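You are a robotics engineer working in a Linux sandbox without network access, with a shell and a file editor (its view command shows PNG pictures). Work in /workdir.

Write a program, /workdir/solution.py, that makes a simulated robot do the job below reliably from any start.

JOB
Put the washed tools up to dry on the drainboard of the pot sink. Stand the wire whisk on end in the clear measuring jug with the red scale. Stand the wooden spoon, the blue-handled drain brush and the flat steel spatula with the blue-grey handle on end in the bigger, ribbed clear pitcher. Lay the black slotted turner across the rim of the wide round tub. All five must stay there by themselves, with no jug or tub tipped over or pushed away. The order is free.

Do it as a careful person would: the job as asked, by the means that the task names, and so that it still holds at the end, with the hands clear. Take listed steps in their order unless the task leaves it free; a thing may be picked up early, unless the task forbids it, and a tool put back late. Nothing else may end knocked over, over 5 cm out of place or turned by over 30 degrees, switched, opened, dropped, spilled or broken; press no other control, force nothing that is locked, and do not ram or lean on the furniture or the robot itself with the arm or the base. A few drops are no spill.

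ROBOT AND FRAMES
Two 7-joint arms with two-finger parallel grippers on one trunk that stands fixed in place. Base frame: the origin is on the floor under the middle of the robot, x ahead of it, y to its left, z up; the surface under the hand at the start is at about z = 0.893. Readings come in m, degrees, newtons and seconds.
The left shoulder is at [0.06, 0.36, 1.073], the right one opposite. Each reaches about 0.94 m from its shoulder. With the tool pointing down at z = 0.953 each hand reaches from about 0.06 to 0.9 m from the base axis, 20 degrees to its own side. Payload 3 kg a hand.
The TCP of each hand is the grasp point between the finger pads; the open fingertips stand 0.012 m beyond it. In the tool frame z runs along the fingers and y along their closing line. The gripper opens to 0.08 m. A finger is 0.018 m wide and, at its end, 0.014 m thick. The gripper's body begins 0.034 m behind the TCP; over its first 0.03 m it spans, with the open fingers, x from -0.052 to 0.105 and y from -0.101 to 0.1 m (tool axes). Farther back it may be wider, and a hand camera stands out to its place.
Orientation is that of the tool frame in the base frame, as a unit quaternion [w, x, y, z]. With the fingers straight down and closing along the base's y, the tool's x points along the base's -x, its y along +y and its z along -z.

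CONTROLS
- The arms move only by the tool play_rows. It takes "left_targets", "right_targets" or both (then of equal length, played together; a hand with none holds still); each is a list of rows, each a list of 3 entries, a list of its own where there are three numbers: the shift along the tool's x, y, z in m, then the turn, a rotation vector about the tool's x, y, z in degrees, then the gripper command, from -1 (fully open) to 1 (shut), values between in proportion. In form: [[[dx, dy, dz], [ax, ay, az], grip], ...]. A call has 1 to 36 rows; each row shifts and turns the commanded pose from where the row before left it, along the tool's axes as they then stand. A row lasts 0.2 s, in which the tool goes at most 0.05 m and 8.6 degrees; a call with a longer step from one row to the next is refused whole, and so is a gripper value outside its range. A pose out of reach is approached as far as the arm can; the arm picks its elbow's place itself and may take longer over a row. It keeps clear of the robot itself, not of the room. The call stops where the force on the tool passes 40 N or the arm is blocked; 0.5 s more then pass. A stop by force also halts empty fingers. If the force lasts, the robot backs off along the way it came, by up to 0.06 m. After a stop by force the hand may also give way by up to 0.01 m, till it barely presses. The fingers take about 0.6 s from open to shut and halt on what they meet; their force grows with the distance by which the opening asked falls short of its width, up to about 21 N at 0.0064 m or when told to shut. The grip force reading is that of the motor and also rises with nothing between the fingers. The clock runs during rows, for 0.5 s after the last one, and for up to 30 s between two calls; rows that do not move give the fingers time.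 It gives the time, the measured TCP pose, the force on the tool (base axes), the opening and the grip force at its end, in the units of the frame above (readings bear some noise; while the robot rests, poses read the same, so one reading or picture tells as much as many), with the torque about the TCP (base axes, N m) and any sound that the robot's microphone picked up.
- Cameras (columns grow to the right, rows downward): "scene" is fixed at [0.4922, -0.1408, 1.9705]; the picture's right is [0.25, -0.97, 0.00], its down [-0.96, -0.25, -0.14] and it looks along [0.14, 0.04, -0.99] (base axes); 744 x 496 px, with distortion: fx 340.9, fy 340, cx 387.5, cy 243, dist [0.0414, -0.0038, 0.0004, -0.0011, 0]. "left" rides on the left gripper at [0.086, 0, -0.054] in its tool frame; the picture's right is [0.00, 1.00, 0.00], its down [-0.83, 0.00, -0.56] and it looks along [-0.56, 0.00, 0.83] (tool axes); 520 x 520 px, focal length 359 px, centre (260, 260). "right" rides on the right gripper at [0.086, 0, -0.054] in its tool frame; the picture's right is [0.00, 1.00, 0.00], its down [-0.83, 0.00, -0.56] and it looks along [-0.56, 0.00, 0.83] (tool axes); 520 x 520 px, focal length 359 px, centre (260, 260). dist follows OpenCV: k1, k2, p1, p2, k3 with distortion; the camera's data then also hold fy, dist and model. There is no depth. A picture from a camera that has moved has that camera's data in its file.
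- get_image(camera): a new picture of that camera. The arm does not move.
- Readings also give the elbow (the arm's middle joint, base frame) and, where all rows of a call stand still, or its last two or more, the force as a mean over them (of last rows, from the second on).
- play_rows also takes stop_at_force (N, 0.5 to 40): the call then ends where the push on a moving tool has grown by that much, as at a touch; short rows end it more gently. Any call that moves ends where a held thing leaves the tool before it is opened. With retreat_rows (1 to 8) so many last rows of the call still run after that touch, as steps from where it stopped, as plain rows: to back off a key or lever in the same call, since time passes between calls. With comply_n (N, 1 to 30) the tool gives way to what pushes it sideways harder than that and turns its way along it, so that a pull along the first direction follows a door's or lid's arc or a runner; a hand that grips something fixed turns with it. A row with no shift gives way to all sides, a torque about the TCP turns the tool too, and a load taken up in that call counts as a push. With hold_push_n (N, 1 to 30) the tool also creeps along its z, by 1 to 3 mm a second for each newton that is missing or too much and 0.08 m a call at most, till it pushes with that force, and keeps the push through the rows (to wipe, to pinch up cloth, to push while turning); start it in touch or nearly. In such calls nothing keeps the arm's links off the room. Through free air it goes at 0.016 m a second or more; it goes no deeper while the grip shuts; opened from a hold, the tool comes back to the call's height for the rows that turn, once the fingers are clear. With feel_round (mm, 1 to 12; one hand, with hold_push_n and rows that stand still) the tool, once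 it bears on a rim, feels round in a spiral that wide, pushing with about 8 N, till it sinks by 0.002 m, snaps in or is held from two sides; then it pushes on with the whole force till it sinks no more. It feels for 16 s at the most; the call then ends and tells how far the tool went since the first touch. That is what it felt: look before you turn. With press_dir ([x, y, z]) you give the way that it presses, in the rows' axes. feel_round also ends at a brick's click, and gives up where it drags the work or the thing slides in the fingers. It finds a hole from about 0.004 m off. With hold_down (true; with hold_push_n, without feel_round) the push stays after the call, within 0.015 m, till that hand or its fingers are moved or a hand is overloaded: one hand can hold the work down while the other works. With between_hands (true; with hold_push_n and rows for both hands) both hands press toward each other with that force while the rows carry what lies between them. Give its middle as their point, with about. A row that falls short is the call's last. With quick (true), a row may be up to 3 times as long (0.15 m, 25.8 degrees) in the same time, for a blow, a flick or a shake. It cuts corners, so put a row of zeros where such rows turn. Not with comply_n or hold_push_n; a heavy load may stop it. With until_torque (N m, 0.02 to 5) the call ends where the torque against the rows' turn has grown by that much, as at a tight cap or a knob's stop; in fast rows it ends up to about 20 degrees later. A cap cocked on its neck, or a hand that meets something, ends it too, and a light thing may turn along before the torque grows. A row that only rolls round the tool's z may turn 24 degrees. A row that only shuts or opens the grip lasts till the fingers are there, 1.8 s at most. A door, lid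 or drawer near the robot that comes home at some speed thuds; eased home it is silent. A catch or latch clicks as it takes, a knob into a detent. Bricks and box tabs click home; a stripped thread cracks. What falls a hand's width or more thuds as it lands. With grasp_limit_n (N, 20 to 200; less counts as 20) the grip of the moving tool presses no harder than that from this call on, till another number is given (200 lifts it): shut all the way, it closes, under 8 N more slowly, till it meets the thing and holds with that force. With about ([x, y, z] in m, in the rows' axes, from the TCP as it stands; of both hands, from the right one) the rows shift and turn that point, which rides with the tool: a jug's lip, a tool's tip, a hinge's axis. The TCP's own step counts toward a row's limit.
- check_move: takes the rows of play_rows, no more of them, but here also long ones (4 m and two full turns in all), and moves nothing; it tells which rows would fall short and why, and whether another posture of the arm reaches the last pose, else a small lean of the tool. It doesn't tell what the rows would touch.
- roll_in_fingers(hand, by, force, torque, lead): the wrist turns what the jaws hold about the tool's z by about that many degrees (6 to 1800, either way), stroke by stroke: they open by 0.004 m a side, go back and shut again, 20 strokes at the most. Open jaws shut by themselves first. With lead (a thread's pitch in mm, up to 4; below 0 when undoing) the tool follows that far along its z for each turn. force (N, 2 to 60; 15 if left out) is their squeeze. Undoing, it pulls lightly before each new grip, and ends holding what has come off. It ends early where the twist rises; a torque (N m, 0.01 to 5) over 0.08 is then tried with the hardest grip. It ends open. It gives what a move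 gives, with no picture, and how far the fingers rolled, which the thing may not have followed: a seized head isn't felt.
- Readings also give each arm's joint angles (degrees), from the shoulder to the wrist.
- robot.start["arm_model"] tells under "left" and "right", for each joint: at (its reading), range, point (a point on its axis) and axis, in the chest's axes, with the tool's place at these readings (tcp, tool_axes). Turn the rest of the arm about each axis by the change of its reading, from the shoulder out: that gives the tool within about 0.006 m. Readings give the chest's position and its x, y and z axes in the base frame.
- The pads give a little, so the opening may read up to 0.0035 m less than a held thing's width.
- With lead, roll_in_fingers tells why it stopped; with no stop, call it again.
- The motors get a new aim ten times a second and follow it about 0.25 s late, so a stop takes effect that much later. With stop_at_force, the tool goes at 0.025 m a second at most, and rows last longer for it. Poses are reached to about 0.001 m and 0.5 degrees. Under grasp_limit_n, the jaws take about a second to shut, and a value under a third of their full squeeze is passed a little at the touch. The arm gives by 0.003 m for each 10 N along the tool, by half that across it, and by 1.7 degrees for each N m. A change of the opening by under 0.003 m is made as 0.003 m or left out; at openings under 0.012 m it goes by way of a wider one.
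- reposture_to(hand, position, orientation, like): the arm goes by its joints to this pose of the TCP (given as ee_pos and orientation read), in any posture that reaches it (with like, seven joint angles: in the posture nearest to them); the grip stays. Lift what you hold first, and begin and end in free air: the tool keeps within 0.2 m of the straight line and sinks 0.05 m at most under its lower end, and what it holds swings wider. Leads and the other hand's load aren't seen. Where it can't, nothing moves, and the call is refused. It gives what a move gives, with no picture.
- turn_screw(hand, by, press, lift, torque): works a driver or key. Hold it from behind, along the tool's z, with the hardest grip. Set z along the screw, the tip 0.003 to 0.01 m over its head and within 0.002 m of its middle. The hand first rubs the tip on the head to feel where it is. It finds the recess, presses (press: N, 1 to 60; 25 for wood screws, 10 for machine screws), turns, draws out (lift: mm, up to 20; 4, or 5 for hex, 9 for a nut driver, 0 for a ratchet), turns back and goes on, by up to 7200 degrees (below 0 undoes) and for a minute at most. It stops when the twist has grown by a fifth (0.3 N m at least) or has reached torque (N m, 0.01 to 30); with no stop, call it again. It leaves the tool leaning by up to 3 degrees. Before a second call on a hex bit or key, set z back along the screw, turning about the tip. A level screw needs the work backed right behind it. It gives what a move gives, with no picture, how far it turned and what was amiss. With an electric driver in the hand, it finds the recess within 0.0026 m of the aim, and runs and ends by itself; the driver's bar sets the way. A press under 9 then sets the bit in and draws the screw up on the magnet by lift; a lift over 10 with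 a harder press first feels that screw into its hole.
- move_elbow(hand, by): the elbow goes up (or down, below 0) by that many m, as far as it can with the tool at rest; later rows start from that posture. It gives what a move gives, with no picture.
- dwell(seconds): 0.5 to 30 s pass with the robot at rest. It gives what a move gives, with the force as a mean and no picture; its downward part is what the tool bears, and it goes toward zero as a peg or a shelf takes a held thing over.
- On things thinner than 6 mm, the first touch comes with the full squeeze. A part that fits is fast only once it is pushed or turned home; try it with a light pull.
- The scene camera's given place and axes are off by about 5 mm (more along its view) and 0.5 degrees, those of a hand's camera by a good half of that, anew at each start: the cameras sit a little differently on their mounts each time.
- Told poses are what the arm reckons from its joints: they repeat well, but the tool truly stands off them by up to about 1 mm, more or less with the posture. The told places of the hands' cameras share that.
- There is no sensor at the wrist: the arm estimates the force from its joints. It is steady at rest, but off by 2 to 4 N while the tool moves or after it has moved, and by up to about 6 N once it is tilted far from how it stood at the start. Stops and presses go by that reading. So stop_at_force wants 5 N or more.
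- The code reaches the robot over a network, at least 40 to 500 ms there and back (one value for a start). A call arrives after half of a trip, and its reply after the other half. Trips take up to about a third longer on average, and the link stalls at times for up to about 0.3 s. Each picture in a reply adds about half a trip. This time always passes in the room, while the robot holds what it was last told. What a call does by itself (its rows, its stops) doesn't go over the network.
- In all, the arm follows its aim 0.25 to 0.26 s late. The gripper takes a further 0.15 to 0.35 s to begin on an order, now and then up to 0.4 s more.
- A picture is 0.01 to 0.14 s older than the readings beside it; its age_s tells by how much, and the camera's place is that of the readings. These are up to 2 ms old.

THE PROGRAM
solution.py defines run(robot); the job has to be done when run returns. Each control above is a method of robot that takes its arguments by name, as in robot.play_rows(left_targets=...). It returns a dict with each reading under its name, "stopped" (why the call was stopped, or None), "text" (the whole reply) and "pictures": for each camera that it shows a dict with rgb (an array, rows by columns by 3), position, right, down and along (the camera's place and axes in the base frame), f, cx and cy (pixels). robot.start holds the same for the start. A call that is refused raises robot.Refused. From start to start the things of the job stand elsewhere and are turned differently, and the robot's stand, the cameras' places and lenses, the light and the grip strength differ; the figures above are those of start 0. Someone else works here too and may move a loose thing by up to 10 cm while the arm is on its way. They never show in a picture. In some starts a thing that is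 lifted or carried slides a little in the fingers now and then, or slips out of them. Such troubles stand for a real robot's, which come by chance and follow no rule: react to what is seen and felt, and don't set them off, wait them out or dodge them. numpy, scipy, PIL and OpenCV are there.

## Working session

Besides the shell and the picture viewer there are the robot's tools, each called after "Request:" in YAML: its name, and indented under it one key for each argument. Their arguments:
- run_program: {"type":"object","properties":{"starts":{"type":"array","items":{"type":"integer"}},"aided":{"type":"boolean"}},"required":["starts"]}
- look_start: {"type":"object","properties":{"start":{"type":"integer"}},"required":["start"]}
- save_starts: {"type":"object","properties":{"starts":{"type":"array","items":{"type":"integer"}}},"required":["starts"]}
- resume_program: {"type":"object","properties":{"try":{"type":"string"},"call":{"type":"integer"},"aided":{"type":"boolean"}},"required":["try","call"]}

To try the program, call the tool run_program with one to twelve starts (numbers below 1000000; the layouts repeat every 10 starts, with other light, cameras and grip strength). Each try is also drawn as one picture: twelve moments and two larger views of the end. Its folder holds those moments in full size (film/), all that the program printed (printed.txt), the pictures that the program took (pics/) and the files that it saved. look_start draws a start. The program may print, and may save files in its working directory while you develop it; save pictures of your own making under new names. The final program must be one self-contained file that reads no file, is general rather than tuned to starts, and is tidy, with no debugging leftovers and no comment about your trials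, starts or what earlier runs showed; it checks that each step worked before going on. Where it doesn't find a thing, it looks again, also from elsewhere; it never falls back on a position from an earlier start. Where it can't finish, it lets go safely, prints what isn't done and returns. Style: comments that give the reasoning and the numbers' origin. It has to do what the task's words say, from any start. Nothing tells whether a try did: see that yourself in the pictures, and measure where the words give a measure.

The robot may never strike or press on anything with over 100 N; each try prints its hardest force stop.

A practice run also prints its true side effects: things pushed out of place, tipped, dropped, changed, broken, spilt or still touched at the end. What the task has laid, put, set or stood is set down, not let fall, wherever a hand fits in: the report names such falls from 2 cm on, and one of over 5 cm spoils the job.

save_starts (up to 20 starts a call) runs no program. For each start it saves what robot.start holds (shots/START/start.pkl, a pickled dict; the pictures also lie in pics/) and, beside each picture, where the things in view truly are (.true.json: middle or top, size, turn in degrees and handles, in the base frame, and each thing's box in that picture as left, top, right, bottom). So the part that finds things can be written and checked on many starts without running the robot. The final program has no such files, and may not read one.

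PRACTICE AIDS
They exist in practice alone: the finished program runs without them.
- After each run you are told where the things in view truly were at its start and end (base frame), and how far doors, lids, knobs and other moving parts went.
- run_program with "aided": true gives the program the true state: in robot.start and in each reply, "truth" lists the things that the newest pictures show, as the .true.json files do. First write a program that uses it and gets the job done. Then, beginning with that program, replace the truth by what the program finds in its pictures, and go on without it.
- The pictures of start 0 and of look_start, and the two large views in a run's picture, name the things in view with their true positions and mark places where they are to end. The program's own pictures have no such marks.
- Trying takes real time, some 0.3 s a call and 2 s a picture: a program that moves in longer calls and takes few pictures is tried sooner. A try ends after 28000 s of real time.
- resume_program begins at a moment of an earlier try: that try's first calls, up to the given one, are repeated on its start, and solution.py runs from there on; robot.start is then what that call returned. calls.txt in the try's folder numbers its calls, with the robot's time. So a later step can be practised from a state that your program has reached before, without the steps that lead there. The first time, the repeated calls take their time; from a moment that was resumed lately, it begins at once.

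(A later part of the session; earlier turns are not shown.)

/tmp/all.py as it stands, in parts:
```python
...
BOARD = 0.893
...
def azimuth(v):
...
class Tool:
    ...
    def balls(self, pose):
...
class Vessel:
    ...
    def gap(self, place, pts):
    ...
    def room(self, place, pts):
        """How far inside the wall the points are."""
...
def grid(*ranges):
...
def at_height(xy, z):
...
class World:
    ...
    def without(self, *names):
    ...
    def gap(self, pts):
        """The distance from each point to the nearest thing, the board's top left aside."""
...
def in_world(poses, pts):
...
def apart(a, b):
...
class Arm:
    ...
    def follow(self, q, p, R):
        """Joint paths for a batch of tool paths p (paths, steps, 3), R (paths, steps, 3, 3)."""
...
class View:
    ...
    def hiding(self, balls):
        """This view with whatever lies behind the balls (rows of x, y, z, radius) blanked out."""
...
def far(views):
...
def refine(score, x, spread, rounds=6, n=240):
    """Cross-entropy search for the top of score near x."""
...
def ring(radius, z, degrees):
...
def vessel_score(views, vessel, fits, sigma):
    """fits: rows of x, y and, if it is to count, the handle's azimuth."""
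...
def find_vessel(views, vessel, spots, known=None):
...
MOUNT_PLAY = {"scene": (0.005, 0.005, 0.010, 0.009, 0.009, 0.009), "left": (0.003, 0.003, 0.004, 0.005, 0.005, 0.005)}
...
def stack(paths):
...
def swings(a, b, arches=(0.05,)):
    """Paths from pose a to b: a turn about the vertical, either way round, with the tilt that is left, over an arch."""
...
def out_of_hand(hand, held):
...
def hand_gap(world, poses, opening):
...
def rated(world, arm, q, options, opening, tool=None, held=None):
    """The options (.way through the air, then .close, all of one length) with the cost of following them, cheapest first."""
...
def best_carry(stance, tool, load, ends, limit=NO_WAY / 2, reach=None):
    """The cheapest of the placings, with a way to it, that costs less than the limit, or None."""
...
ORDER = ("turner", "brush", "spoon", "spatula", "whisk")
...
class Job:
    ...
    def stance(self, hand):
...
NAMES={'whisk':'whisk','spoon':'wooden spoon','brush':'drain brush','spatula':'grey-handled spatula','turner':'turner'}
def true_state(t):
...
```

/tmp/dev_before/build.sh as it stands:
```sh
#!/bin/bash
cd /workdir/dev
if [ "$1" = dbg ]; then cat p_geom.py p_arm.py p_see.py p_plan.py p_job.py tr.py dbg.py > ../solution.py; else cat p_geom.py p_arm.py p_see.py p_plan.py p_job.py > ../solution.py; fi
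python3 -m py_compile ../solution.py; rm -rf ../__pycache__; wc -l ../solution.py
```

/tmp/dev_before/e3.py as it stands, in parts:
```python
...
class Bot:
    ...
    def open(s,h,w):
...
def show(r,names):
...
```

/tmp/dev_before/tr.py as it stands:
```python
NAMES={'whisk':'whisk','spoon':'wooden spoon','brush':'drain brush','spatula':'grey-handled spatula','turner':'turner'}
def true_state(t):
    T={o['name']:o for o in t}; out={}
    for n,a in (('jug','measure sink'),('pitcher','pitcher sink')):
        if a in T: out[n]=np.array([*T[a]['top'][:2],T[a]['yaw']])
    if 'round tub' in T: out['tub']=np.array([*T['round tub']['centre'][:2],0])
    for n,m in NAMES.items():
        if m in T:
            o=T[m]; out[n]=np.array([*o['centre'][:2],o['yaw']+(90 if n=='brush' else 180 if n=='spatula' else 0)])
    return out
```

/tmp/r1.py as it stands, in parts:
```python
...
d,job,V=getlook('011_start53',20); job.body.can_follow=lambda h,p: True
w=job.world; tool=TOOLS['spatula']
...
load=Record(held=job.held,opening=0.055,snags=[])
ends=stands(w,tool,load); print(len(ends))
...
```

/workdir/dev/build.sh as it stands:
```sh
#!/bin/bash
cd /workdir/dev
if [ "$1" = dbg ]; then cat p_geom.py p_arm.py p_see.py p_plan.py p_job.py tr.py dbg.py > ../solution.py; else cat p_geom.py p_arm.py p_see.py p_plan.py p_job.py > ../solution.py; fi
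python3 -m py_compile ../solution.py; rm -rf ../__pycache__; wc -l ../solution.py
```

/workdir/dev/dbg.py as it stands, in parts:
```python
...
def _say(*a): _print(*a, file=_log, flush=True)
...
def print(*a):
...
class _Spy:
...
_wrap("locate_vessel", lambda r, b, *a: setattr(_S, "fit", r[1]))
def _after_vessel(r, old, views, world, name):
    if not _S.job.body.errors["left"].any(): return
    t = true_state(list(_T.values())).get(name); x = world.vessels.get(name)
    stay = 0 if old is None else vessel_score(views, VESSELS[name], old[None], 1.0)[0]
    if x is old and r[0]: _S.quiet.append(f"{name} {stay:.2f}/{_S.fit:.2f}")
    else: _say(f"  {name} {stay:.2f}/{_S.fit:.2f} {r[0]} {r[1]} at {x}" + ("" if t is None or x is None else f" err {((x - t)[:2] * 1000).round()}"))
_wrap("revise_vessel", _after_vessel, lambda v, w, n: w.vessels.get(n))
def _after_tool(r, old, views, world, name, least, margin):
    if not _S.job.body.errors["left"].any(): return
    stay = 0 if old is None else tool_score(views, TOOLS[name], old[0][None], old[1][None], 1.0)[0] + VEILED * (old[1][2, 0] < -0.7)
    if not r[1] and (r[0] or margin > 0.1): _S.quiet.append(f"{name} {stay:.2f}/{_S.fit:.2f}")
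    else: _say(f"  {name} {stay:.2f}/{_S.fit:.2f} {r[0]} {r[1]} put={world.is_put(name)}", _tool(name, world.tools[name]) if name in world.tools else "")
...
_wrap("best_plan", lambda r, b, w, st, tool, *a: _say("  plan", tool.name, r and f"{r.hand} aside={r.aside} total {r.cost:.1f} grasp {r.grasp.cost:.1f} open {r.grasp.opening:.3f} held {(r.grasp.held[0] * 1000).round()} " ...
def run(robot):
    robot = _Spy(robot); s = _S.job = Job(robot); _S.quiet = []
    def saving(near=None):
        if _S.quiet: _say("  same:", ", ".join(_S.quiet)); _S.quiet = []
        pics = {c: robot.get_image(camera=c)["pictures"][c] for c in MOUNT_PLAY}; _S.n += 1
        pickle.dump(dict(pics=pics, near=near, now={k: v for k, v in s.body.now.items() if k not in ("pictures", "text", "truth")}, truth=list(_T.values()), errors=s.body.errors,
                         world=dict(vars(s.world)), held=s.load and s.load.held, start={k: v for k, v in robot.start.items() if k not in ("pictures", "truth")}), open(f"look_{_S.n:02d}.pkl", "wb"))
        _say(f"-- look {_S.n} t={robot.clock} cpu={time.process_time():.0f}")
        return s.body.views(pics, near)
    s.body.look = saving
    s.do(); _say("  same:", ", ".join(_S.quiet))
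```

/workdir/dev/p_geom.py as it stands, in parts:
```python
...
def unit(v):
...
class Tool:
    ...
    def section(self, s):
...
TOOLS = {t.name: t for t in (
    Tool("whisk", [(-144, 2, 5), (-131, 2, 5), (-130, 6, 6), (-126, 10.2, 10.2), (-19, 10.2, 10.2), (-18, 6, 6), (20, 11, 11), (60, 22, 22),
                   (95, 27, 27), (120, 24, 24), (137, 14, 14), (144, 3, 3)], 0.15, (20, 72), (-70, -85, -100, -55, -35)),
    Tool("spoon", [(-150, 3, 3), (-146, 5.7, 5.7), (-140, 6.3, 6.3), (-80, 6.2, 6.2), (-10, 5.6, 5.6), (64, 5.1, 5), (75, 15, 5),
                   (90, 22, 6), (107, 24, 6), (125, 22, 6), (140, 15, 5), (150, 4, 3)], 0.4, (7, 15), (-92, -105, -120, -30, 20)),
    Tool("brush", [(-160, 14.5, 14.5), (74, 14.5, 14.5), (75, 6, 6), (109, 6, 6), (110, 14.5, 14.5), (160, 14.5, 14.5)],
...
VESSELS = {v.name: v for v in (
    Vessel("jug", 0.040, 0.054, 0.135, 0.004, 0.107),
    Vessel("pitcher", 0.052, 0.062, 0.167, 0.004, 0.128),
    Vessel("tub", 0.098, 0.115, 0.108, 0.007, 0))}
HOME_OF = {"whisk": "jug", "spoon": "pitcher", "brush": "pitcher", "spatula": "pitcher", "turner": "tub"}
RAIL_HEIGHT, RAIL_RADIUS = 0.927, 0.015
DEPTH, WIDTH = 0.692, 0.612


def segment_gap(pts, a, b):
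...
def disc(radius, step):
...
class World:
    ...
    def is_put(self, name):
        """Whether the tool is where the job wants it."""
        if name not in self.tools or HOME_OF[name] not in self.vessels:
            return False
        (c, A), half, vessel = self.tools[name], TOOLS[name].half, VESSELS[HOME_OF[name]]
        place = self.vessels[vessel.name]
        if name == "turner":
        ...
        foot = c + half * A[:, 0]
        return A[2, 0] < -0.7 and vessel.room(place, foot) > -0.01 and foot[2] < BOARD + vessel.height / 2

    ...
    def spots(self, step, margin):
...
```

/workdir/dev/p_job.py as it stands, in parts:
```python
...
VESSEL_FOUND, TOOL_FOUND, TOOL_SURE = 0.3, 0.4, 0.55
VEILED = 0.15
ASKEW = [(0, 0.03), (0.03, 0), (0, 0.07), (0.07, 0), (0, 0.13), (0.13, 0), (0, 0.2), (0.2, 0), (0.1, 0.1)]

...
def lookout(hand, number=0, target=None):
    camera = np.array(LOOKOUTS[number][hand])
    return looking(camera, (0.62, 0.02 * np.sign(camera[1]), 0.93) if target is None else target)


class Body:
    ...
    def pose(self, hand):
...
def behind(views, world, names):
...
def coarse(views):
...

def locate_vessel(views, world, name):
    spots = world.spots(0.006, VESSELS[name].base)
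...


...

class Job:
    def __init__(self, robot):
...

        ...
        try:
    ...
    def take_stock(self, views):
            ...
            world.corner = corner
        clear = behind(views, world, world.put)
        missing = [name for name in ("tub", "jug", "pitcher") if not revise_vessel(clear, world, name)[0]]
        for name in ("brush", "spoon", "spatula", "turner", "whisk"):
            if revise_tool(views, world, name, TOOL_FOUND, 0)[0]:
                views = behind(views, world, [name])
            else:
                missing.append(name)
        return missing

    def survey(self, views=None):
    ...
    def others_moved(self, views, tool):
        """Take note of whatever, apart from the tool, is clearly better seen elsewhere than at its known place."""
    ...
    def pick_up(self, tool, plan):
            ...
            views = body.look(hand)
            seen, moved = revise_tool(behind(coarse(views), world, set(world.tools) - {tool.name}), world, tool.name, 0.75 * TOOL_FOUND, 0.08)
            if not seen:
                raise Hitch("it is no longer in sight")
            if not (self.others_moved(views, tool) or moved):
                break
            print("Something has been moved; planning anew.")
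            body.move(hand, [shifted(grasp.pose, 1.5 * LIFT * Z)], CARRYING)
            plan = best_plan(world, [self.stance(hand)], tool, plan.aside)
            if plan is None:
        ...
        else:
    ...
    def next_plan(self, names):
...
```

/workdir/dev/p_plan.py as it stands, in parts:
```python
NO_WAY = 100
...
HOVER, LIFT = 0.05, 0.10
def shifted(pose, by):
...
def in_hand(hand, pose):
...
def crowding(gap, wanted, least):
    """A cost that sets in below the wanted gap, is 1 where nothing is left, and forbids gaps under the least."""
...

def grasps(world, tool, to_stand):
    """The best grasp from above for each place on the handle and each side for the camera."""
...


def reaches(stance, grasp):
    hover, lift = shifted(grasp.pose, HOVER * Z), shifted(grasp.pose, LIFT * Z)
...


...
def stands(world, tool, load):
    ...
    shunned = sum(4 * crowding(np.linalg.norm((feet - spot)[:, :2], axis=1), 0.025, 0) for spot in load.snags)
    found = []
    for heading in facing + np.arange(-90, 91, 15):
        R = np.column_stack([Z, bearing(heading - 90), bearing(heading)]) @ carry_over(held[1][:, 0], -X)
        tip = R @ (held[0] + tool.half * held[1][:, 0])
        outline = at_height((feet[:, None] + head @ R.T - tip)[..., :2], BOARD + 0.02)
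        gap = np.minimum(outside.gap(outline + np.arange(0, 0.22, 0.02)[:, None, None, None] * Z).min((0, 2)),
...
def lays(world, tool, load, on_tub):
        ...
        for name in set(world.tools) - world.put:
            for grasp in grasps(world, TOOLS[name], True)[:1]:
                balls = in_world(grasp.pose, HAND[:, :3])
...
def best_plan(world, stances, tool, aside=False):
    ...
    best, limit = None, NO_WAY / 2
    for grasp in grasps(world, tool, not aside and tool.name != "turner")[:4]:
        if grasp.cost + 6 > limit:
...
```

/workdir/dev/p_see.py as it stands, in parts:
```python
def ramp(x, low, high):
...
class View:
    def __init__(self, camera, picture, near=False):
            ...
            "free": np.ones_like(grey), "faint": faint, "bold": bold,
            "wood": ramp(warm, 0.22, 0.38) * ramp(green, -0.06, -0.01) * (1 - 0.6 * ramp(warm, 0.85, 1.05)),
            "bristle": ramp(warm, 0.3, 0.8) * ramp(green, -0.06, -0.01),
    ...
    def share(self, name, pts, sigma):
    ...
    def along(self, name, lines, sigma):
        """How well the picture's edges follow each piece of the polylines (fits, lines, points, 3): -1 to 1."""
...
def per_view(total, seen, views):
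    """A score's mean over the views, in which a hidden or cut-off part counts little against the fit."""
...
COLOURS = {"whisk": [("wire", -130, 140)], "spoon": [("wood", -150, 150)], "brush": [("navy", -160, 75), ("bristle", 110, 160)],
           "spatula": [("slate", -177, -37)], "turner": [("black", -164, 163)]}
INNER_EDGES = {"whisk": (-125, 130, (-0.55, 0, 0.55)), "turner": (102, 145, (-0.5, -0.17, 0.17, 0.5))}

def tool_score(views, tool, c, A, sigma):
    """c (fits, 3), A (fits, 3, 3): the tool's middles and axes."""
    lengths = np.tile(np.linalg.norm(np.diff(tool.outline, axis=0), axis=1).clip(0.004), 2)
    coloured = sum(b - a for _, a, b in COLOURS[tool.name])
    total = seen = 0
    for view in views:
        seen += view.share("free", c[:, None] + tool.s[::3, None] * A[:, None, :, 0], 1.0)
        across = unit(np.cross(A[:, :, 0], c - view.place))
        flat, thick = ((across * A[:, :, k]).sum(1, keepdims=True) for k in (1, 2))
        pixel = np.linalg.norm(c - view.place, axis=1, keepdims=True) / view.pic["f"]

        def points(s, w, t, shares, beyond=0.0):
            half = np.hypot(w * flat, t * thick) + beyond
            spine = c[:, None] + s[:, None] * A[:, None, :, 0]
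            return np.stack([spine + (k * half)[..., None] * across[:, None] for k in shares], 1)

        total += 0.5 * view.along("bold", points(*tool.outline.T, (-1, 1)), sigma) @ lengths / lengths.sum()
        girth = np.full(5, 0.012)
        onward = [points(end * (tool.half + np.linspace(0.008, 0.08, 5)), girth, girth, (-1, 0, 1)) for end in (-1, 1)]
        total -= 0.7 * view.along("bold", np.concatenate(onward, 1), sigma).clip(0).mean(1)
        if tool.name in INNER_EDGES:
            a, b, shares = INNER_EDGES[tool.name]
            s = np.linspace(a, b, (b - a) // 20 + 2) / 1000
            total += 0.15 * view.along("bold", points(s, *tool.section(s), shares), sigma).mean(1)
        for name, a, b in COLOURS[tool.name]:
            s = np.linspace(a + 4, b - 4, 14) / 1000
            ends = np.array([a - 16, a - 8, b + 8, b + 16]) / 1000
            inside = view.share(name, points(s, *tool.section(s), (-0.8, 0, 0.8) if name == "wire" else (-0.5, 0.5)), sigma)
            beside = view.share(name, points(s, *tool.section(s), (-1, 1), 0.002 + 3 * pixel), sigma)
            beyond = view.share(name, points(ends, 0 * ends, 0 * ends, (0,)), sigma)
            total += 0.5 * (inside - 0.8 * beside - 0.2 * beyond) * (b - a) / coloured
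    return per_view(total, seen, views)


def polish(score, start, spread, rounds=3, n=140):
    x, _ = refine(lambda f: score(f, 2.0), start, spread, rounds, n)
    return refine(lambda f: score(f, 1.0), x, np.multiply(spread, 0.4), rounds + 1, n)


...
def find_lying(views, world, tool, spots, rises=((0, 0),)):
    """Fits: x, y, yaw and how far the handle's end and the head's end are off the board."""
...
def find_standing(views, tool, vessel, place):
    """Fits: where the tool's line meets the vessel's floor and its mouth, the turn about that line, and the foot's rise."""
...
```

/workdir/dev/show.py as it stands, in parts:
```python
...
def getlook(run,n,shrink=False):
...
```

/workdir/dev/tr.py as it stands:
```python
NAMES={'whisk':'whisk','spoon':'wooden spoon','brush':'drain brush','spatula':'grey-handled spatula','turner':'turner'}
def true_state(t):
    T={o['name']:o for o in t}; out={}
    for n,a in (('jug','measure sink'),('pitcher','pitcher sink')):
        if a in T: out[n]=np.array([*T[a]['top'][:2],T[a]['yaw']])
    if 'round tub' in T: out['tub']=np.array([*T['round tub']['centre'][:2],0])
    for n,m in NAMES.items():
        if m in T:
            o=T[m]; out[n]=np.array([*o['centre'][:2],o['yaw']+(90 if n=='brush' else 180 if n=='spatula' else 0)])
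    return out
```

```bash
cd /workdir; export OMP_NUM_THREADS=1; cat >> /tmp/r1.py <<'EOF'
print('----')
st=job.stance('left')
c=best_carry(st,tool,load,ends); print(c and (c.cost, azimuth(c.bottom[1][:,2])))
for k in range(0,117,20):
    options = [Record(**vars(o), way=way) for o in ends[k:k + 20] for way in swings(st.pose, o.before, (0.02, 0.11))]
    options = rated(st.world.without(tool.name), st.arm, st.joints, options, load.opening, tool, load.held)
    print([(round(o.cost,1), round(azimuth(o.bottom[1][:,2]))) for o in options[:6]])
print(np.degrees(st.joints), np.degrees(st.arm.low), np.degrees(st.arm.high))
EOF
python3 /tmp/r1.py | sed -n '/----/,$p'; grep -n "check" runs/011_start53/log.txt | grep -v plan | head
```

```text
----
None
[(np.float64(359.4), -57), (np.float64(359.5), -57), (np.float64(359.6), -57), (np.float64(360.1), -57), (np.float64(360.2), -57), (np.float64(360.3), -57)]
[(np.float64(311.6), -12), (np.float64(311.6), -12), (np.float64(388.8), -42), (np.float64(388.8), -42), (np.float64(388.8), -42), (np.float64(397.2), 18)]
[(np.float64(311.3), -12), (np.float64(311.4), -12), (np.float64(336.8), -42), (np.float64(337.0), -42), (np.float64(342.3), -42), (np.float64(342.5), -42)]
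[(np.float64(401.8), 33), (np.float64(401.8), 63), (np.float64(401.9), 93), (np.float64(402.1), 93), (np.float64(402.1), 93), (np.float64(402.1), 93)]
[(np.float64(402.5), 33), (np.float64(402.8), 63), (np.float64(402.8), 33), (np.float64(402.9), 33), (np.float64(402.9), 33), (np.float64(403.0), 33)]
[(np.float64(412.7), 108), (np.float64(413.6), 108), (np.float64(910.9), 78), (np.float64(911.2), 78), (np.float64(912.4), 78), (np.float64(921.6), 108)]
[  56.6   33.3   -0.6   68.4 -107.9   77.7  -74.7] [-164.  -99. -164.   29. -164.  -33. -209.] [164.  99. 164. 174. 164. 179. 119.]
```

```bash
cd /workdir; export OMP_NUM_THREADS=1; cat >> /tmp/r1.py <<'EOF'
print('====')
seen=set()
for o in ends:
    h=round(azimuth(o.bottom[1][:,2]))
    if (h,round(apart(o.above,o.bottom)[1])) in seen: continue
    seen.add((h,round(apart(o.above,o.bottom)[1])))
    way=swings(st.pose,o.before,(0.02,))[0]
    p,R=stack([way+o.close]); q,room,links=st.arm.follow(st.joints,p,R)
    ww=st.world.without(tool.name)
    lg=np.minimum(ww.gap(links),links[...,2]-BOARD)-Arm.LINK_RADII
    k=np.unravel_index(np.argmin(lg),lg.shape)
    print(h,round(o.cost,1),'room',room.round(),'linkgap',lg.min().round(3),k[1:],links[k].round(2),'q',np.degrees(q[0,-4]).round(), 'hand',hand_gap(ww,(p[:,:26],R[:,:26]),0.055).min().round(3))
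print(w.vessels, st.world.robot)
EOF
python3 /tmp/r1.py | sed -n '/====/,$p'
```

```text
====
-72 3.5 room [-111.] linkgap 0.095 (np.int64(38), np.int64(0)) [0.64 0.13 1.15] q [   3.   39.   25.   82. -250.   55.   38.] hand 0.145
-57 4.0 room [-99.] linkgap 0.115 (np.int64(38), np.int64(0)) [0.65 0.1  1.17] q [  11.   41.   18.   73. -239.   38.   54.] hand 0.158
-72 4.0 room [-80.] linkgap 0.089 (np.int64(38), np.int64(0)) [0.63 0.12 1.14] q [  27.   37.   -8.   84. -236.   66.   43.] hand 0.161
-57 4.5 room [-65.] linkgap 0.106 (np.int64(38), np.int64(0)) [0.65 0.09 1.16] q [  31.   40.  -11.   75. -228.   47.   61.] hand 0.159
18 5.2 room [-90.] linkgap 0.05 (np.int64(37), np.int64(6)) [0.3  0.14 1.06] q [  39.   78.   12.   11.  -99.   60. -100.] hand 0.114
3 5.3 room [-90.] linkgap 0.001 (np.int64(35), np.int64(6)) [0.31 0.16 1.  ] q [ 37.  63.  -1.  35. -93.  41. -91.] hand 0.151
18 5.9 room [-90.] linkgap 0.072 (np.int64(36), np.int64(6)) [0.3  0.14 1.08] q [  35.   64.   14.   36. -106.   62.  -89.] hand 0.139
3 6.1 room [-90.] linkgap -0.009 (np.int64(41), np.int64(6)) [0.28 0.12 1.  ] q [  36.   78.   11.   12.  -95.   42. -105.] hand 0.152
-12 6.7 room [-90.] linkgap 0.037 (np.int64(38), np.int64(1)) [ 0.64 -0.05  1.08] q [  33.   69.    3.   27.  -88.   23. -101.] hand 0.153
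-27 6.9 room [-90.] linkgap 0.083 (np.int64(39), np.int64(1)) [0.67 0.02 1.15] q [ 36.  64. -19.  32. -92.  -1. -78.] hand 0.154
-42 7.0 room [-84.] linkgap 0.125 (np.int64(25), np.int64(6)) [0.16 0.31 1.38] q [  19.   44.   14.   62. -229.   17.   54.] hand 0.156
-12 7.2 room [-90.] linkgap 0.037 (np.int64(38), np.int64(1)) [ 0.64 -0.05  1.08] q [  31.   69.    9.   27.  -94.   24. -101.] hand 0.153
-27 7.4 room [-90.] linkgap -0.027 (np.int64(41), np.int64(6)) [0.23 0.09 0.98] q [  28.   75.   15.   19.  -81.    7. -121.] hand 0.155
-42 7.5 room [-90.] linkgap -0.033 (np.int64(36), np.int64(1)) [0.66 0.08 1.03] q [  20.   63.   -8.   45.  -56.  -31. -105.] hand 0.155
93 8.4 room [-90.] linkgap 0.064 (np.int64(40), np.int64(6)) [0.25 0.1  1.08] q [  35.   72.   53.   38. -174.  147. -109.] hand 0.038
63 8.6 room [-90.] linkgap 0.057 (np.int64(41), np.int64(1)) [ 0.56 -0.16  1.06] q [  31.   81.   77.   29. -176.  116. -103.] hand 0.029
93 8.9 room [-90.] linkgap 0.04 (np.int64(40), np.int64(6)) [0.25 0.09 1.06] q [  38.   75.   47.   32. -175.  143. -114.] hand 0.047
33 9.1 room [-90.] linkgap 0.059 (np.int64(40), np.int64(1)) [ 0.57 -0.14  1.06] q [  29.   72.   51.   36. -144.   89.  -93.] hand 0.048
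33 9.6 room [-90.] linkgap 0.067 (np.int64(39), np.int64(1)) [ 0.58 -0.13  1.08] q [  39.   75.   21.   20. -113.   79.  -94.] hand 0.058
63 9.7 room [-90.] linkgap 0.063 (np.int64(41), np.int64(1)) [ 0.54 -0.17  1.06] q [  41.   80.   58.   18. -168.  114. -103.] hand 0.055
78 12.5 room [-90.] linkgap 0.058 (np.int64(41), np.int64(6)) [0.25 0.1  1.07] q [  42.   80.   53.   17. -171.  126. -108.] hand 0.058
78 12.7 room [-90.] linkgap 0.058 (np.int64(40), np.int64(1)) [ 0.56 -0.16  1.07] q [  41.   82.   65.   13. -175.  123. -108.] hand 0.037
108 17.7 room [-90.] linkgap 0.051 (np.int64(36), np.int64(6)) [0.24 0.09 1.07] q [  34.   88.   87.   27. -186.  147.  -90.] hand 0.004
108 18.2 room [-90.] linkgap 0.082 (np.int64(40), np.int64(6)) [0.24 0.09 1.1 ] q [  37.   69.   54.   36. -172.  162. -104.] hand 0.022
48 828.9 room [-90.] linkgap 0.05 (np.int64(38), np.int64(1)) [ 0.58 -0.14  1.05] q [  39.   87.   88.   10. -180.   85. -111.] hand 0.031
48 829.4 room [-90.] linkgap 0.057 (np.int64(39), np.int64(1)) [ 0.56 -0.15  1.06] q [  37.   81.   65.   20. -164.  100. -102.] hand 0.064
{'tub': array([ 0.777,  0.106, -0.723]), 'jug': array([  0.699,  -0.253, 357.382]), 'pitcher': array([  0.821,  -0.112, 269.791])} [(array([ 0.465, -0.489,  1.467]), array([ 0.376, -0.537,  1.588]), 0.11), (array([ 0.376, -0.537,  1.588]), array([ 0.065, -0.388,  1.398]), 0.08), (array([ 0.065, -0.388,  1.398]), array([ 0.06 , -0.36 ,  1.073]), 0.08), (array([0.06 , 0.36 , 0.773]), array([0.06 , 0.36 , 1.123]), 0.08), (array([ 0.06 , -0.36 ,  0.773]), array([ 0.06 , -0.36 ,  1.123]), 0.08)]
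```

```bash
cd /workdir/dev; cp p_see.py /tmp/p_see_011.py; cp p_job.py /tmp/p_job_011.py; cp p_plan.py /tmp/p_plan_011.py
python3 - <<'EOF'
import re
s=open('p_see.py').read()
s=s.replace('ramp(warm, 0.22, 0.38)','ramp(warm, 0.10, 0.30)')
old=s[s.index('def tool_score'):s.index('def polish')]
new='''def tool_score(views, tool, c, A, sigma):
    """c (fits, 3), A (fits, 3, 3): the tool's middles and axes."""
    lengths = np.tile(np.linalg.norm(np.diff(tool.outline, axis=0), axis=1).clip(0.004), 2)
    coloured = sum(b - a for _, a, b in COLOURS[tool.name])
    upright = A[:, 2, 0] < UPRIGHT
    total = seen = 0
    for view in views:
        seen += view.share("free", c[:, None] + tool.s[::3, None] * A[:, None, :, 0], 1.0)
        normal = np.cross(A[:, :, 0], unit(c - view.place))
        across = unit(normal)
        flat, thick = ((across * A[:, :, k]).sum(1, keepdims=True) for k in (1, 2))
        pixel = np.linalg.norm(c - view.place, axis=1, keepdims=True) / view.pic["f"]

        def points(s, w, t, shares, beyond=0.0):
            half = np.hypot(w * flat, t * thick) + beyond
            spine = c[:, None] + s[:, None] * A[:, None, :, 0]
            return np.stack([spine + (k * half)[..., None] * across[:, None] for k in shares], 1)

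        score = 0.5 * view.along("bold", points(*tool.outline.T, (-1, 1)), sigma) @ lengths / lengths.sum()
        girth = np.full(5, 0.012)
        onward = [points(end * (tool.half + np.linspace(0.008, 0.08, 5)), girth, girth, (-1, 0, 1)) for end in (-1, 1)]
        score -= 0.7 * ~upright * view.along("bold", np.concatenate(onward, 1), sigma).clip(0).mean(1)
        if tool.name in INNER_EDGES:
            a, b, shares = INNER_EDGES[tool.name]
            s = np.linspace(a, b, (b - a) // 20 + 2) / 1000
            score += 0.15 * view.along("bold", points(s, *tool.section(s), shares), sigma).mean(1)
        for name, a, b in COLOURS[tool.name]:
            s = np.linspace(a + 4, b - 4, 14) / 1000
            ends = np.array([a - 16, a - 8, b + 8, b + 16]) / 1000
            inside = view.share(name, points(s, *tool.section(s), (-0.8, 0, 0.8) if name == "wire" else (-0.5, 0.5)), sigma)
            beside = view.share(name, points(s, *tool.section(s), (-1, 1), 0.002 + 3 * pixel), sigma)
            beyond = view.share(name, points(ends, 0 * ends, 0 * ends, (0,)), sigma)
            score += 0.5 * (inside - 0.8 * beside - 0.2 * beyond) * (b - a) / coloured
        total += score * np.where(upright, np.linalg.norm(normal, axis=1) / 0.7, 1)
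    return per_view(total, seen, views)


'''
s=s.replace(old,new); open('p_see.py','w').write(s)
g=open('p_geom.py').read()
g=g.replace('return A[2, 0] < -0.7 and','return A[2, 0] < UPRIGHT and').replace('DEPTH, WIDTH = 0.692, 0.612\n','DEPTH, WIDTH = 0.692, 0.612\nUPRIGHT = -0.7\n')
open('p_geom.py','w').write(g)
EOF
cd ..; cat > /tmp/gh.py <<'EOF'
import sys
exec(open('/tmp/st2.py').read().split("if 'st2'")[0])
cv2.setNumThreads(1)
part=int(sys.argv[1]); R=[]
files=[f for f in sorted(glob.glob('/workdir/runs/01[01]_*/look_*.pkl'))]
k=0
for f in files:
    d=pickle.load(open(f,'rb'))
    if d['near'] or f.endswith('01.pkl'): continue
    k+=1
    if k%2!=part: continue
    run=f.split('/')[-2]; n=int(f[-6:-4]); d,job,V=getlook(run,n); w=job.world; T={o['name']:o for o in d['truth']}
    clear=V
    for name in ("brush","spoon","spatula","turner","whisk"):
        tool=TOOLS[name]; v=VESSELS[HOME_OF[name]]; o=T[NAMES[name]]; up=o['centre'][2]>0.99
        ly=find_lying(clear,w,tool,w.spots(0.006,0.015))
        st=find_standing(V,tool,v,w.vessels[v.name]) if name!='turner' else find_lying(clear,w,tool,w.vessels['tub'][:2]+disc(0.14,0.006),[(v.height,v.height)])
        f=st if up else ly; w.tools[name]=f.pose; clear=behind(clear,w,[name])
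        R.append((run,n,name,up,ly.score,st.score,np.linalg.norm(f.pose[0]-o['centre'])))
pickle.dump(R,open(f'/tmp/gh{part}.pkl','wb'))
EOF
export OMP_NUM_THREADS=1 OPENBLAS_NUM_THREADS=1; time (python3 /tmp/gh.py 0 & python3 /tmp/gh.py 1; wait)
cat > /tmp/gh2.py <<'EOF'
import pickle,numpy as np
R=pickle.load(open('/tmp/gh0.pkl','rb'))+pickle.load(open('/tmp/gh1.pkl','rb'))
for name in ("brush","spoon","spatula","turner","whisk"):
    for up in (False,True):
        a=np.array([r[4:] for r in R if r[2]==name and r[3]==up])
        right,wrong=(a[:,1],a[:,0]) if up else (a[:,0],a[:,1])
        print(name,'put' if up else 'lying',len(a),'right',np.percentile(right,[0,10,50]).round(2),'ghost',np.percentile(wrong,[50,90,100]).round(2),'margin',(right-wrong).min().round(2),'err',(np.percentile(a[:,2],[50,90,100])*1000).round())
EOF
python3 /tmp/gh2.py
```

```text
brush lying 20 right [0.67 0.69 0.73] ghost [0.04 0.16 0.18] margin 0.52 err [3. 4. 7.]
brush put 49 right [0.33 0.39 0.5 ] ghost [0.09 0.13 0.14] margin 0.28 err [ 2.  4. 10.]
spoon lying 27 right [0.68 0.73 0.76] ghost [0.06 0.25 0.26] margin 0.47 err [2. 3. 4.]
spoon put 42 right [0.4  0.43 0.54] ghost [0.08 0.12 0.21] margin 0.32 err [ 3.  6. 11.]
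spatula lying 41 right [0.57 0.6  0.66] ghost [0.22 0.35 0.44] margin 0.2 err [1. 3. 3.]
spatula put 28 right [0.38 0.47 0.57] ghost [0.12 0.16 0.19] margin 0.21 err [2. 4. 7.]
turner lying 3 right [0.7  0.7  0.72] ghost [0.21 0.21 0.21] margin 0.49 err [2. 3. 3.]
turner put 66 right [0.56 0.57 0.62] ghost [0.28 0.31 0.32] margin 0.27 err [ 5.  7. 15.]
whisk lying 55 right [0.46 0.51 0.57] ghost [0.16 0.18 0.19] margin 0.29 err [ 8. 10. 13.]
whisk put 14 right [0.28 0.3  0.42] ghost [0.29 0.38 0.38] margin -0.03 err [ 8. 12. 15.]
real	2m43.035s
user	5m16.479s
sys	0m1.325s
```

```bash
cd /workdir; cat > /tmp/gv.py <<'EOF'
import sys
exec(open('/workdir/dev/show.py').read())
cv2.setNumThreads(1)
part=int(sys.argv[1]); R=[]; k=0
for f in sorted(glob.glob('/workdir/runs/01[01]_*/look_*.pkl')):
    d=pickle.load(open(f,'rb'))
    if not d['near']: continue
    k+=1
    if k%2!=part: continue
    run=f.split('/')[-2]; n=int(f[-6:-4]); d,job,V=getlook(run,n); w=job.world; T=true_state(d['truth'])
    if any(np.linalg.norm((w.vessels[m]-T[m])[:2])>0.03 for m in VESSELS if m in T): continue
    V=far(V)
    if job.held is not None:
        nm=[m for m in ORDER if m not in w.tools][0]
        V=[v.hiding(TOOLS[nm].balls(out_of_hand(job.body.pose(d['near']),job.held))) for v in V]
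    V=behind(V,w,w.tools)
    for name,v in VESSELS.items():
        old=w.vessels[name]; stay=vessel_score(V,v,old[None],1.0)[0]
        spots=old[:2]+disc(0.12,0.006); spots=spots[np.linalg.norm(spots-old[:2],axis=1)>0.03]
        for nb,place in w.without(name).vessels.items(): spots=spots[np.linalg.norm(spots-place[:2],axis=1)>VESSELS[nb].base+v.base]
        g,gs=find_vessel(V,v,spots); near,ns=refine(lambda f: vessel_score(V,v,f,1.0),old,(0.003,0.003,3),3,100)
        circ=at_height(old[:2],BOARD)+np.stack([ring(v.rim,v.height,np.arange(0,360,30.)),ring(v.base,0.004,np.arange(0,360,30.))])
        seen=[float(x.share('free',circ[None],1.0)[0]) for x in V]
        R.append((run,n,name,stay,gs,np.linalg.norm((g-old)[:2]),ns,np.linalg.norm((near-T[name])[:2]) if name in T else 0,np.linalg.norm((old-T[name])[:2]) if name in T else 0,*seen))
pickle.dump(R,open(f'/tmp/gv{part}.pkl','wb'))
EOF
export OMP_NUM_THREADS=1 OPENBLAS_NUM_THREADS=1; time (python3 /tmp/gv.py 0 & python3 /tmp/gv.py 1; wait)
cat > /tmp/gv2.py <<'EOF'
import pickle,numpy as np
np.set_printoptions(suppress=True,precision=2,linewidth=200)
R=pickle.load(open('/tmp/gv0.pkl','rb'))+pickle.load(open('/tmp/gv1.pkl','rb'))
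for name in ("jug","pitcher","tub"):
    a=np.array([r[3:] for r in R if r[2]==name]); far=a[:,2]>0.02
    print(name,len(a),'stay',np.percentile(a[:,0],[0,5,50]),'ghost',np.percentile(a[far,1],[50,95,100]),'ghost-stay',np.percentile((a[:,1]-a[:,0])[far],[50,95,100]),'refit gain',np.percentile(a[:,3]-a[:,0],[50,95,100]),'refit err',np.percentile(a[:,4]*1000,[50,95,100]),'old err',np.percentile(a[:,5]*1000,[50,95,100]))
    for r in R:
        if r[2]==name and r[5]>0.02 and r[4]-r[3]>-0.03: print('   ',r[:2],np.array(r[3:]))
EOF
python3 /tmp/gv2.py
```

```text
jug 227 stay [0.37 0.47 0.8 ] ghost [0.4  0.54 0.56] ghost-stay [-0.35 -0.05  0.05] refit gain [0.01 0.04 0.11] refit err [ 3.4   5.75 12.64] old err [3.06 4.67 4.98]
    ('011_start48', 13) [0.38 0.38 0.07 0.41 0.01 0.   0.   0.91]
    ('011_start50', 12) [0.44 0.49 0.03 0.47 0.01 0.   0.   1.  ]
pitcher 227 stay [0.27 0.44 0.61] ghost [0.37 0.51 0.55] ghost-stay [-0.23 -0.03  0.04] refit gain [0.02 0.07 0.14] refit err [3.03 5.38 7.1 ] old err [2.71 5.37 6.14]
    ('010_start47', 15) [0.45 0.43 0.03 0.49 0.01 0.   0.11 0.73]
    ('011_start48', 14) [0.32 0.31 0.11 0.42 0.   0.   0.04 0.6 ]
    ('011_start49', 21) [0.36 0.34 0.08 0.36 0.   0.   0.04 0.62]
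    ('011_start51', 14) [0.5  0.5  0.12 0.54 0.   0.01 0.26 0.71]
    ('011_start59', 18) [0.35 0.33 0.03 0.38 0.   0.   0.04 0.74]
    ('011_start59', 25) [0.46 0.44 0.09 0.52 0.   0.   0.31 0.53]
    ('011_start59', 27) [0.43 0.46 0.08 0.48 0.   0.   0.35 0.53]
    ('010_start47', 16) [0.47 0.46 0.03 0.52 0.01 0.   0.   0.65]
tub 227 stay [0.21 0.29 0.43] ghost [0.26 0.32 0.35] ghost-stay [-0.08 -0.02 -0.01] refit gain [0.03 0.07 0.16] refit err [ 6.33  9.31 10.14] old err [4.28 6.92 9.2 ]
    ('011_start48', 6) [0.29 0.27 0.05 0.38 0.01 0.   0.   0.92]
    ('011_start52', 3) [0.36 0.35 0.02 0.41 0.01 0.   0.36 0.92]
    ('011_start48', 5) [0.3  0.28 0.05 0.38 0.01 0.   0.   0.92]
real	0m50.402s
user	1m38.791s
sys	0m1.024s
```

```bash
cd /workdir/dev; python3 - <<'EOF'
s=open('p_plan.py').read()
old=s[s.index('def grasps'):s.index('def reaches')]
new='''def grasps(world, tool, aside=False):
    """The best grasp from above for each place on the handle and each side for the camera."""
    c, A = world.tools[tool.name]
    to_stand = not aside and tool.name != "turner"
    places = [(0.4 * rank, s) for rank, s in enumerate(tool.grip)]
    if to_stand:
        places = [(cost, s) for cost, s in places if tool.half - s > VESSELS[HOME_OF[tool.name]].height + 0.06]
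    if aside:
        places = [(15 * abs(s + 0.04), s) for s in np.arange(0.015 - tool.half, tool.half - 0.01, 0.015)
                  if np.ptp(tool.section(s + np.array([-0.012, 0, 0.012]))[0]) < 0.003 and tool.section(s)[0] < 0.016]
    rest, found = world.without(tool.name), []
    tilts = grid((0, 3, -3, 6, -6, 10, -10, 16, -16), (0, 8, -8, 16, -16, 28, -28))
    for (extra, s), side in itertools.product(places, (-1,) if to_stand else (-1, 1)):
        x, width, spot = side * A[:, 0], 2 * tool.section(s)[0], c + s * A[:, 0]
        y = unit(np.cross(x, Z))
        R = np.column_stack([x, y, np.cross(x, y)]) @ Rot.from_euler("YX", tilts[:, ::-1], degrees=True).as_matrix()
        options = []
        for opening in width + np.array([0.030, 0.020, 0.013]):
            tips = np.array([(a, b * (opening / 2 + 0.010), 0.012) for a in (-0.009, 0.009) for b in (-1, 1)])
            short = ((BOARD + 0.0015 - in_world((spot + 0 * R[:, 0], R), tips)[..., 2].min(1)) / -R[:, 2, 2]).clip(0)
            p = spot - short[:, None] * R[:, :, 2]
            gap = np.min([hand_gap(rest, (p + rise * Z, R), opening) for rise in (0, 0.02, HOVER, LIFT)], 0)
            cost = (extra + np.abs(tilts) @ (0.04, 0.05) + 30 * (width + 0.030 - opening)
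                    + 4 * crowding(gap, 0.009, 0.0015) + crowding(0.012 - short, 0.003, 0.001))
            k = np.argmin(cost)
            options.append(Record(pose=(p[k], R[k]), opening=opening, width=width, cost=cost[k], held=in_hand((p[k], R[k]), (c, A)), snags=[]))
        found.append(min(options, key=lambda o: o.cost))
    return sorted((g for g in found if g.cost < NO_WAY), key=lambda g: g.cost)


'''
s=s.replace(old,new)
s=s.replace('grasps(world, TOOLS[name], True)[:1]','grasps(world, TOOLS[name])[:1]').replace('grasps(world, tool, not aside and tool.name != "turner")[:4]','grasps(world, tool, aside)[:4]')
open('p_plan.py','w').write(s)

j=open('p_job.py').read()
j=j.replace('VEILED = 0.15\n','VEILED = {"whisk": 0.18, "brush": 0.18, "spoon": 0.12, "spatula": 0.06, "turner": 0}\nNUDGE = 0.12\n')
old=j[j.index('def locate_vessel'):j.index('class Job')]
new='''def locate_vessel(views, world, name, nearby):
    vessel, known = VESSELS[name], world.vessels.get(name)
    spots = known[:2] + disc(NUDGE, 0.006) if nearby else world.spots(0.006, vessel.base)
    for neighbour, place in world.without(name).vessels.items():
        spots = spots[np.linalg.norm(spots - place[:2], axis=1) > VESSELS[neighbour].base + vessel.base]
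    return find_vessel(views, vessel, spots, known)


def locate_tool(views, clear, world, name):
    """The likeliest of: put away, flat on the board, lying askew on something."""
    tool, vessel, spots = TOOLS[name], VESSELS[HOME_OF[name]], world.spots(0.006, 0.015)
    fits = [find_lying(clear, world, tool, spots)]
    place = world.vessels.get(vessel.name)
    if place is not None and name == "turner":
        fits.append(find_lying(clear, world, tool, place[:2] + disc(0.14, 0.006), [(vessel.height, vessel.height)]))
    elif place is not None:
        fits.append(find_standing(views, tool, vessel, place))
        fits[-1].score += VEILED[name]
    if max(f.score for f in fits) < TOOL_SURE:
        fits.append(find_lying(clear, world, tool, spots, ASKEW))
        fits[-1].score -= 0.04
    return max(fits, key=lambda f: f.score)


def revise_vessel(views, world, name, nearby=False):
    """Returns (whether it is seen, whether it has a new place)."""
    old = world.vessels.get(name)
    stay = 0 if old is None else vessel_score(views, VESSELS[name], old[None], 1.0)[0]
    place, score = locate_vessel(views, world, name, nearby)
    if score < max(VESSEL_FOUND, stay + 0.1) or nearby and np.linalg.norm((place - old)[:2]) < 0.015:
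        return stay > 0.75 * VESSEL_FOUND, False
    world.vessels[name] = place
    for inside in (n for n in world.tools if old is not None and HOME_OF[n] == name and world.tools[n][0][2] > BOARD + 0.08):
        world.tools[inside] = shifted(world.tools[inside], at_height((place - old)[:2], 0))
    return True, True


def revise_tool(views, world, name, others, least, margin):
    """Returns (whether it is seen, whether it has a new pose)."""
    old, clear, stay = world.tools.get(name), behind(views, world, set(others) - {name}), 0
    if old is not None:
        standing = old[1][2, 0] < UPRIGHT
        stay = tool_score(views if standing else clear, TOOLS[name], old[0][None], old[1][None], 1.0)[0] + standing * VEILED[name]
    fit = locate_tool(views, clear, world, name)
    if fit.score < max(least, stay + margin):
        return stay > least, False
    world.tools[name] = fit.pose
    return True, old is None or np.linalg.norm(TOOLS[name].balls(old) - TOOLS[name].balls(fit.pose), axis=1).max() > 0.006


'''
j=j.replace(old,new)
j=j.replace('''        for name in ("brush", "spoon", "spatula", "turner", "whisk"):
            if revise_tool(views, world, name, TOOL_FOUND, 0)[0]:
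                views = behind(views, world, [name])
            else:
                missing.append(name)
        return missing
''','''        found = []
        for name in ("brush", "spoon", "spatula", "turner", "whisk"):
            (found if revise_tool(views, world, name, found, TOOL_FOUND, 0)[0] else missing).append(name)
        return missing
''')
j=j.replace('''        clear = behind(views, world, world.put)
        moved = [revise_vessel(clear, world, name)[1] for name in list(world.vessels)]
        moved += [revise_tool(behind(views, world, set(world.tools) - {name}), world, name, TOOL_SURE - 0.05, 0.12)[1]
                  for name in list(world.tools) if name != tool.name]
''','''        clear = behind(views, world, world.tools)
        moved = [revise_vessel(clear, world, name, True)[1] for name in list(world.vessels)]
        moved += [revise_tool(views, world, name, world.tools, TOOL_SURE - 0.05, 0.12)[1]
                  for name in sorted(set(world.tools) - world.put - {tool.name})]
''')
j=j.replace('''revise_tool(behind(coarse(views), world, set(world.tools) - {tool.name}), world, tool.name, 0.75 * TOOL_FOUND, 0.08)''','''revise_tool(coarse(views), world, tool.name, world.tools, 0.75 * TOOL_FOUND, 0.08)''')
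j=j.replace('''        self.others_moved(views, tool)
        carry = best_carry(''','''        self.others_moved(views, tool)
        if load.snags:
            for name in sorted(self.world.put):
                revise_tool(far(views), self.world, name, (), TOOL_SURE, 0.08)
        carry = best_carry(''')
j=j.replace('(0.62, 0.02 * np.sign(camera[1]), 0.93)','(0.63, 0.02 * np.sign(camera[1]), 0.99)')
open('p_job.py','w').write(j)
d=open('dbg.py').read()
d=d.replace('def _after_vessel(r, old, views, world, name):','def _after_vessel(r, old, views, world, name, *a):').replace('lambda v, w, n: w.vessels.get(n))','lambda v, w, n, *a: w.vessels.get(n))')
d=d.replace('def _after_tool(r, old, views, world, name, least, margin):','def _after_tool(r, old, views, world, name, others, least, margin):').replace('+ VEILED * (old','+ VEILED[name] * (old')
open('dbg.py','w').write(d)
EOF
./build.sh dbg; cd ..; sed -n 85,110p runs/011_start58/calls.txt
cat > /tmp/r2.py <<'EOF'
exec(open('/workdir/dev/show.py').read())
for n in (15,37):
    d,job,V=getlook('011_start58',n); job.body.can_follow=lambda h,p: True
    t=time.time(); tool,plan=job.next_plan(['brush']); print(time.time()-t, plan and (plan.hand,plan.aside,plan.cost,plan.grasp.cost,plan.grasp.held[0],plan.grasp.opening,out_of_hand(plan.carry.bottom,plan.grasp.held)))
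EOF
python3 /tmp/r2.py
```

```text
1382 ../solution.py
85 158.7 s get_image
86 158.8 s get_image
87 165.8 s check_move
88 165.9 s check_move
89 166.1 s check_move
90 166.3 s check_move
91 166.5 s check_move
92 167.6 s play_rows
93 172.1 s play_rows
94 173.3 s play_rows
95 173.3 s get_image
96 173.4 s get_image
97 173.5 s get_image
98 179.8 s play_rows
99 181.5 s play_rows
100 184.1 s play_rows
101 191.8 s play_rows
102 192.5 s play_rows
103 192.6 s check_move
104 193.5 s play_rows
105 198.3 s play_rows
106 200.7 s reposture_to
107 201.5 s reposture_to
108 201.6 s get_image
109 201.7 s get_image
110 201.8 s get_image
1.1163198947906494 ('left', True, np.float64(3.577300726728586), np.float64(2.425000000000003), array([ 0.095, -0.   ,  0.004]), np.float64(0.041999999999999996), (array([0.501, 0.059, 0.908]), array([[ 0.5  ,  0.866, -0.   ],
       [-0.866,  0.5  , -0.   ],
       [-0.   , -0.   ,  1.   ]])))
1.1112141609191895 ('left', True, np.float64(3.087327527127755), np.float64(2.425000000000003), array([0.095, 0.   , 0.004]), np.float64(0.041999999999999996), (array([0.471, 0.029, 0.908]), array([[ 1., -0., -0.],
       [-0.,  1., -0.],
       [-0., -0.,  1.]])))
```

```bash
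cd /workdir/dev; python3 - <<'EOF'
d=open('dbg.py').read()
d=d.replace('''def run(robot):
    robot = _Spy(robot); s''','''def run(robot):
    robot = _Spy(robot)
    if robot.start.get("clock", 0) > 1:
        _say("resumed", list(robot.start))
        robot.start = {**pickle.load(open("/workdir/runs/011_start58/look_01.pkl", "rb"))["start"], **robot.start, "pictures": {c: robot.get_image(camera=c)["pictures"][c] for c in MOUNT_PLAY}}
    s''')
open('dbg.py','w').write(d)
EOF
./build.sh dbg
```

```text
1386 ../solution.py
```

Request:
resume_program:
  try: "011_start58"
  call: 107
  aided: true

```text
start 58: the program ran to its end; ended at 578 s after 201 calls; force stops 0; side effects: none; picture: runs/012_start58/film.png
truly, at the start (base frame, m): whisk middle [0.373, -0.237, 0.92], turned -4.0 degrees; measure sink top [0.65, -0.2, 0.897], turned 0.0 degrees; wooden spoon middle [0.42, 0.23, 0.901], turned 0.0 degrees; drain brush middle [0.42, 0.14, 0.908], turned -90.0 degrees; grey-handled spatula middle [0.467, 0.04, 0.898], turned 0.0 degrees; turner middle [0.444, -0.067, 0.903], turned -8.0 degrees; round tub middle [0.73, 0.15, 0.947], turned -90.0 degrees; measuring jug middle [0.676, -0.2, 0.961], turned 0.0 degrees; pitcher middle [0.77, -0.092, 0.977], turned -90.0 degrees
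truly, at the end (base frame, m): whisk middle [0.657, -0.229, 1.027], turned 106.0 degrees; measure sink top [0.649, -0.199, 0.897], turned 0.0 degrees; wooden spoon middle [0.82, -0.043, 1.045], turned -162.0 degrees; drain brush middle [0.776, -0.015, 1.056], turned -50.0 degrees; grey-handled spatula middle [0.797, -0.016, 1.049], turned 60.0 degrees; turner middle [0.732, 0.156, 1.009], turned 70.0 degrees; round tub middle [0.74, 0.152, 0.947], turned -90.0 degrees
Taking the spoon with the left hand.
Taking the spatula with the left hand.
Hitch: the tool or its place has shifted
Taking the whisk with the left hand.
Taking the brush with the left hand.
Taking the brush with the right hand.
All five tools are put up to dry.
```

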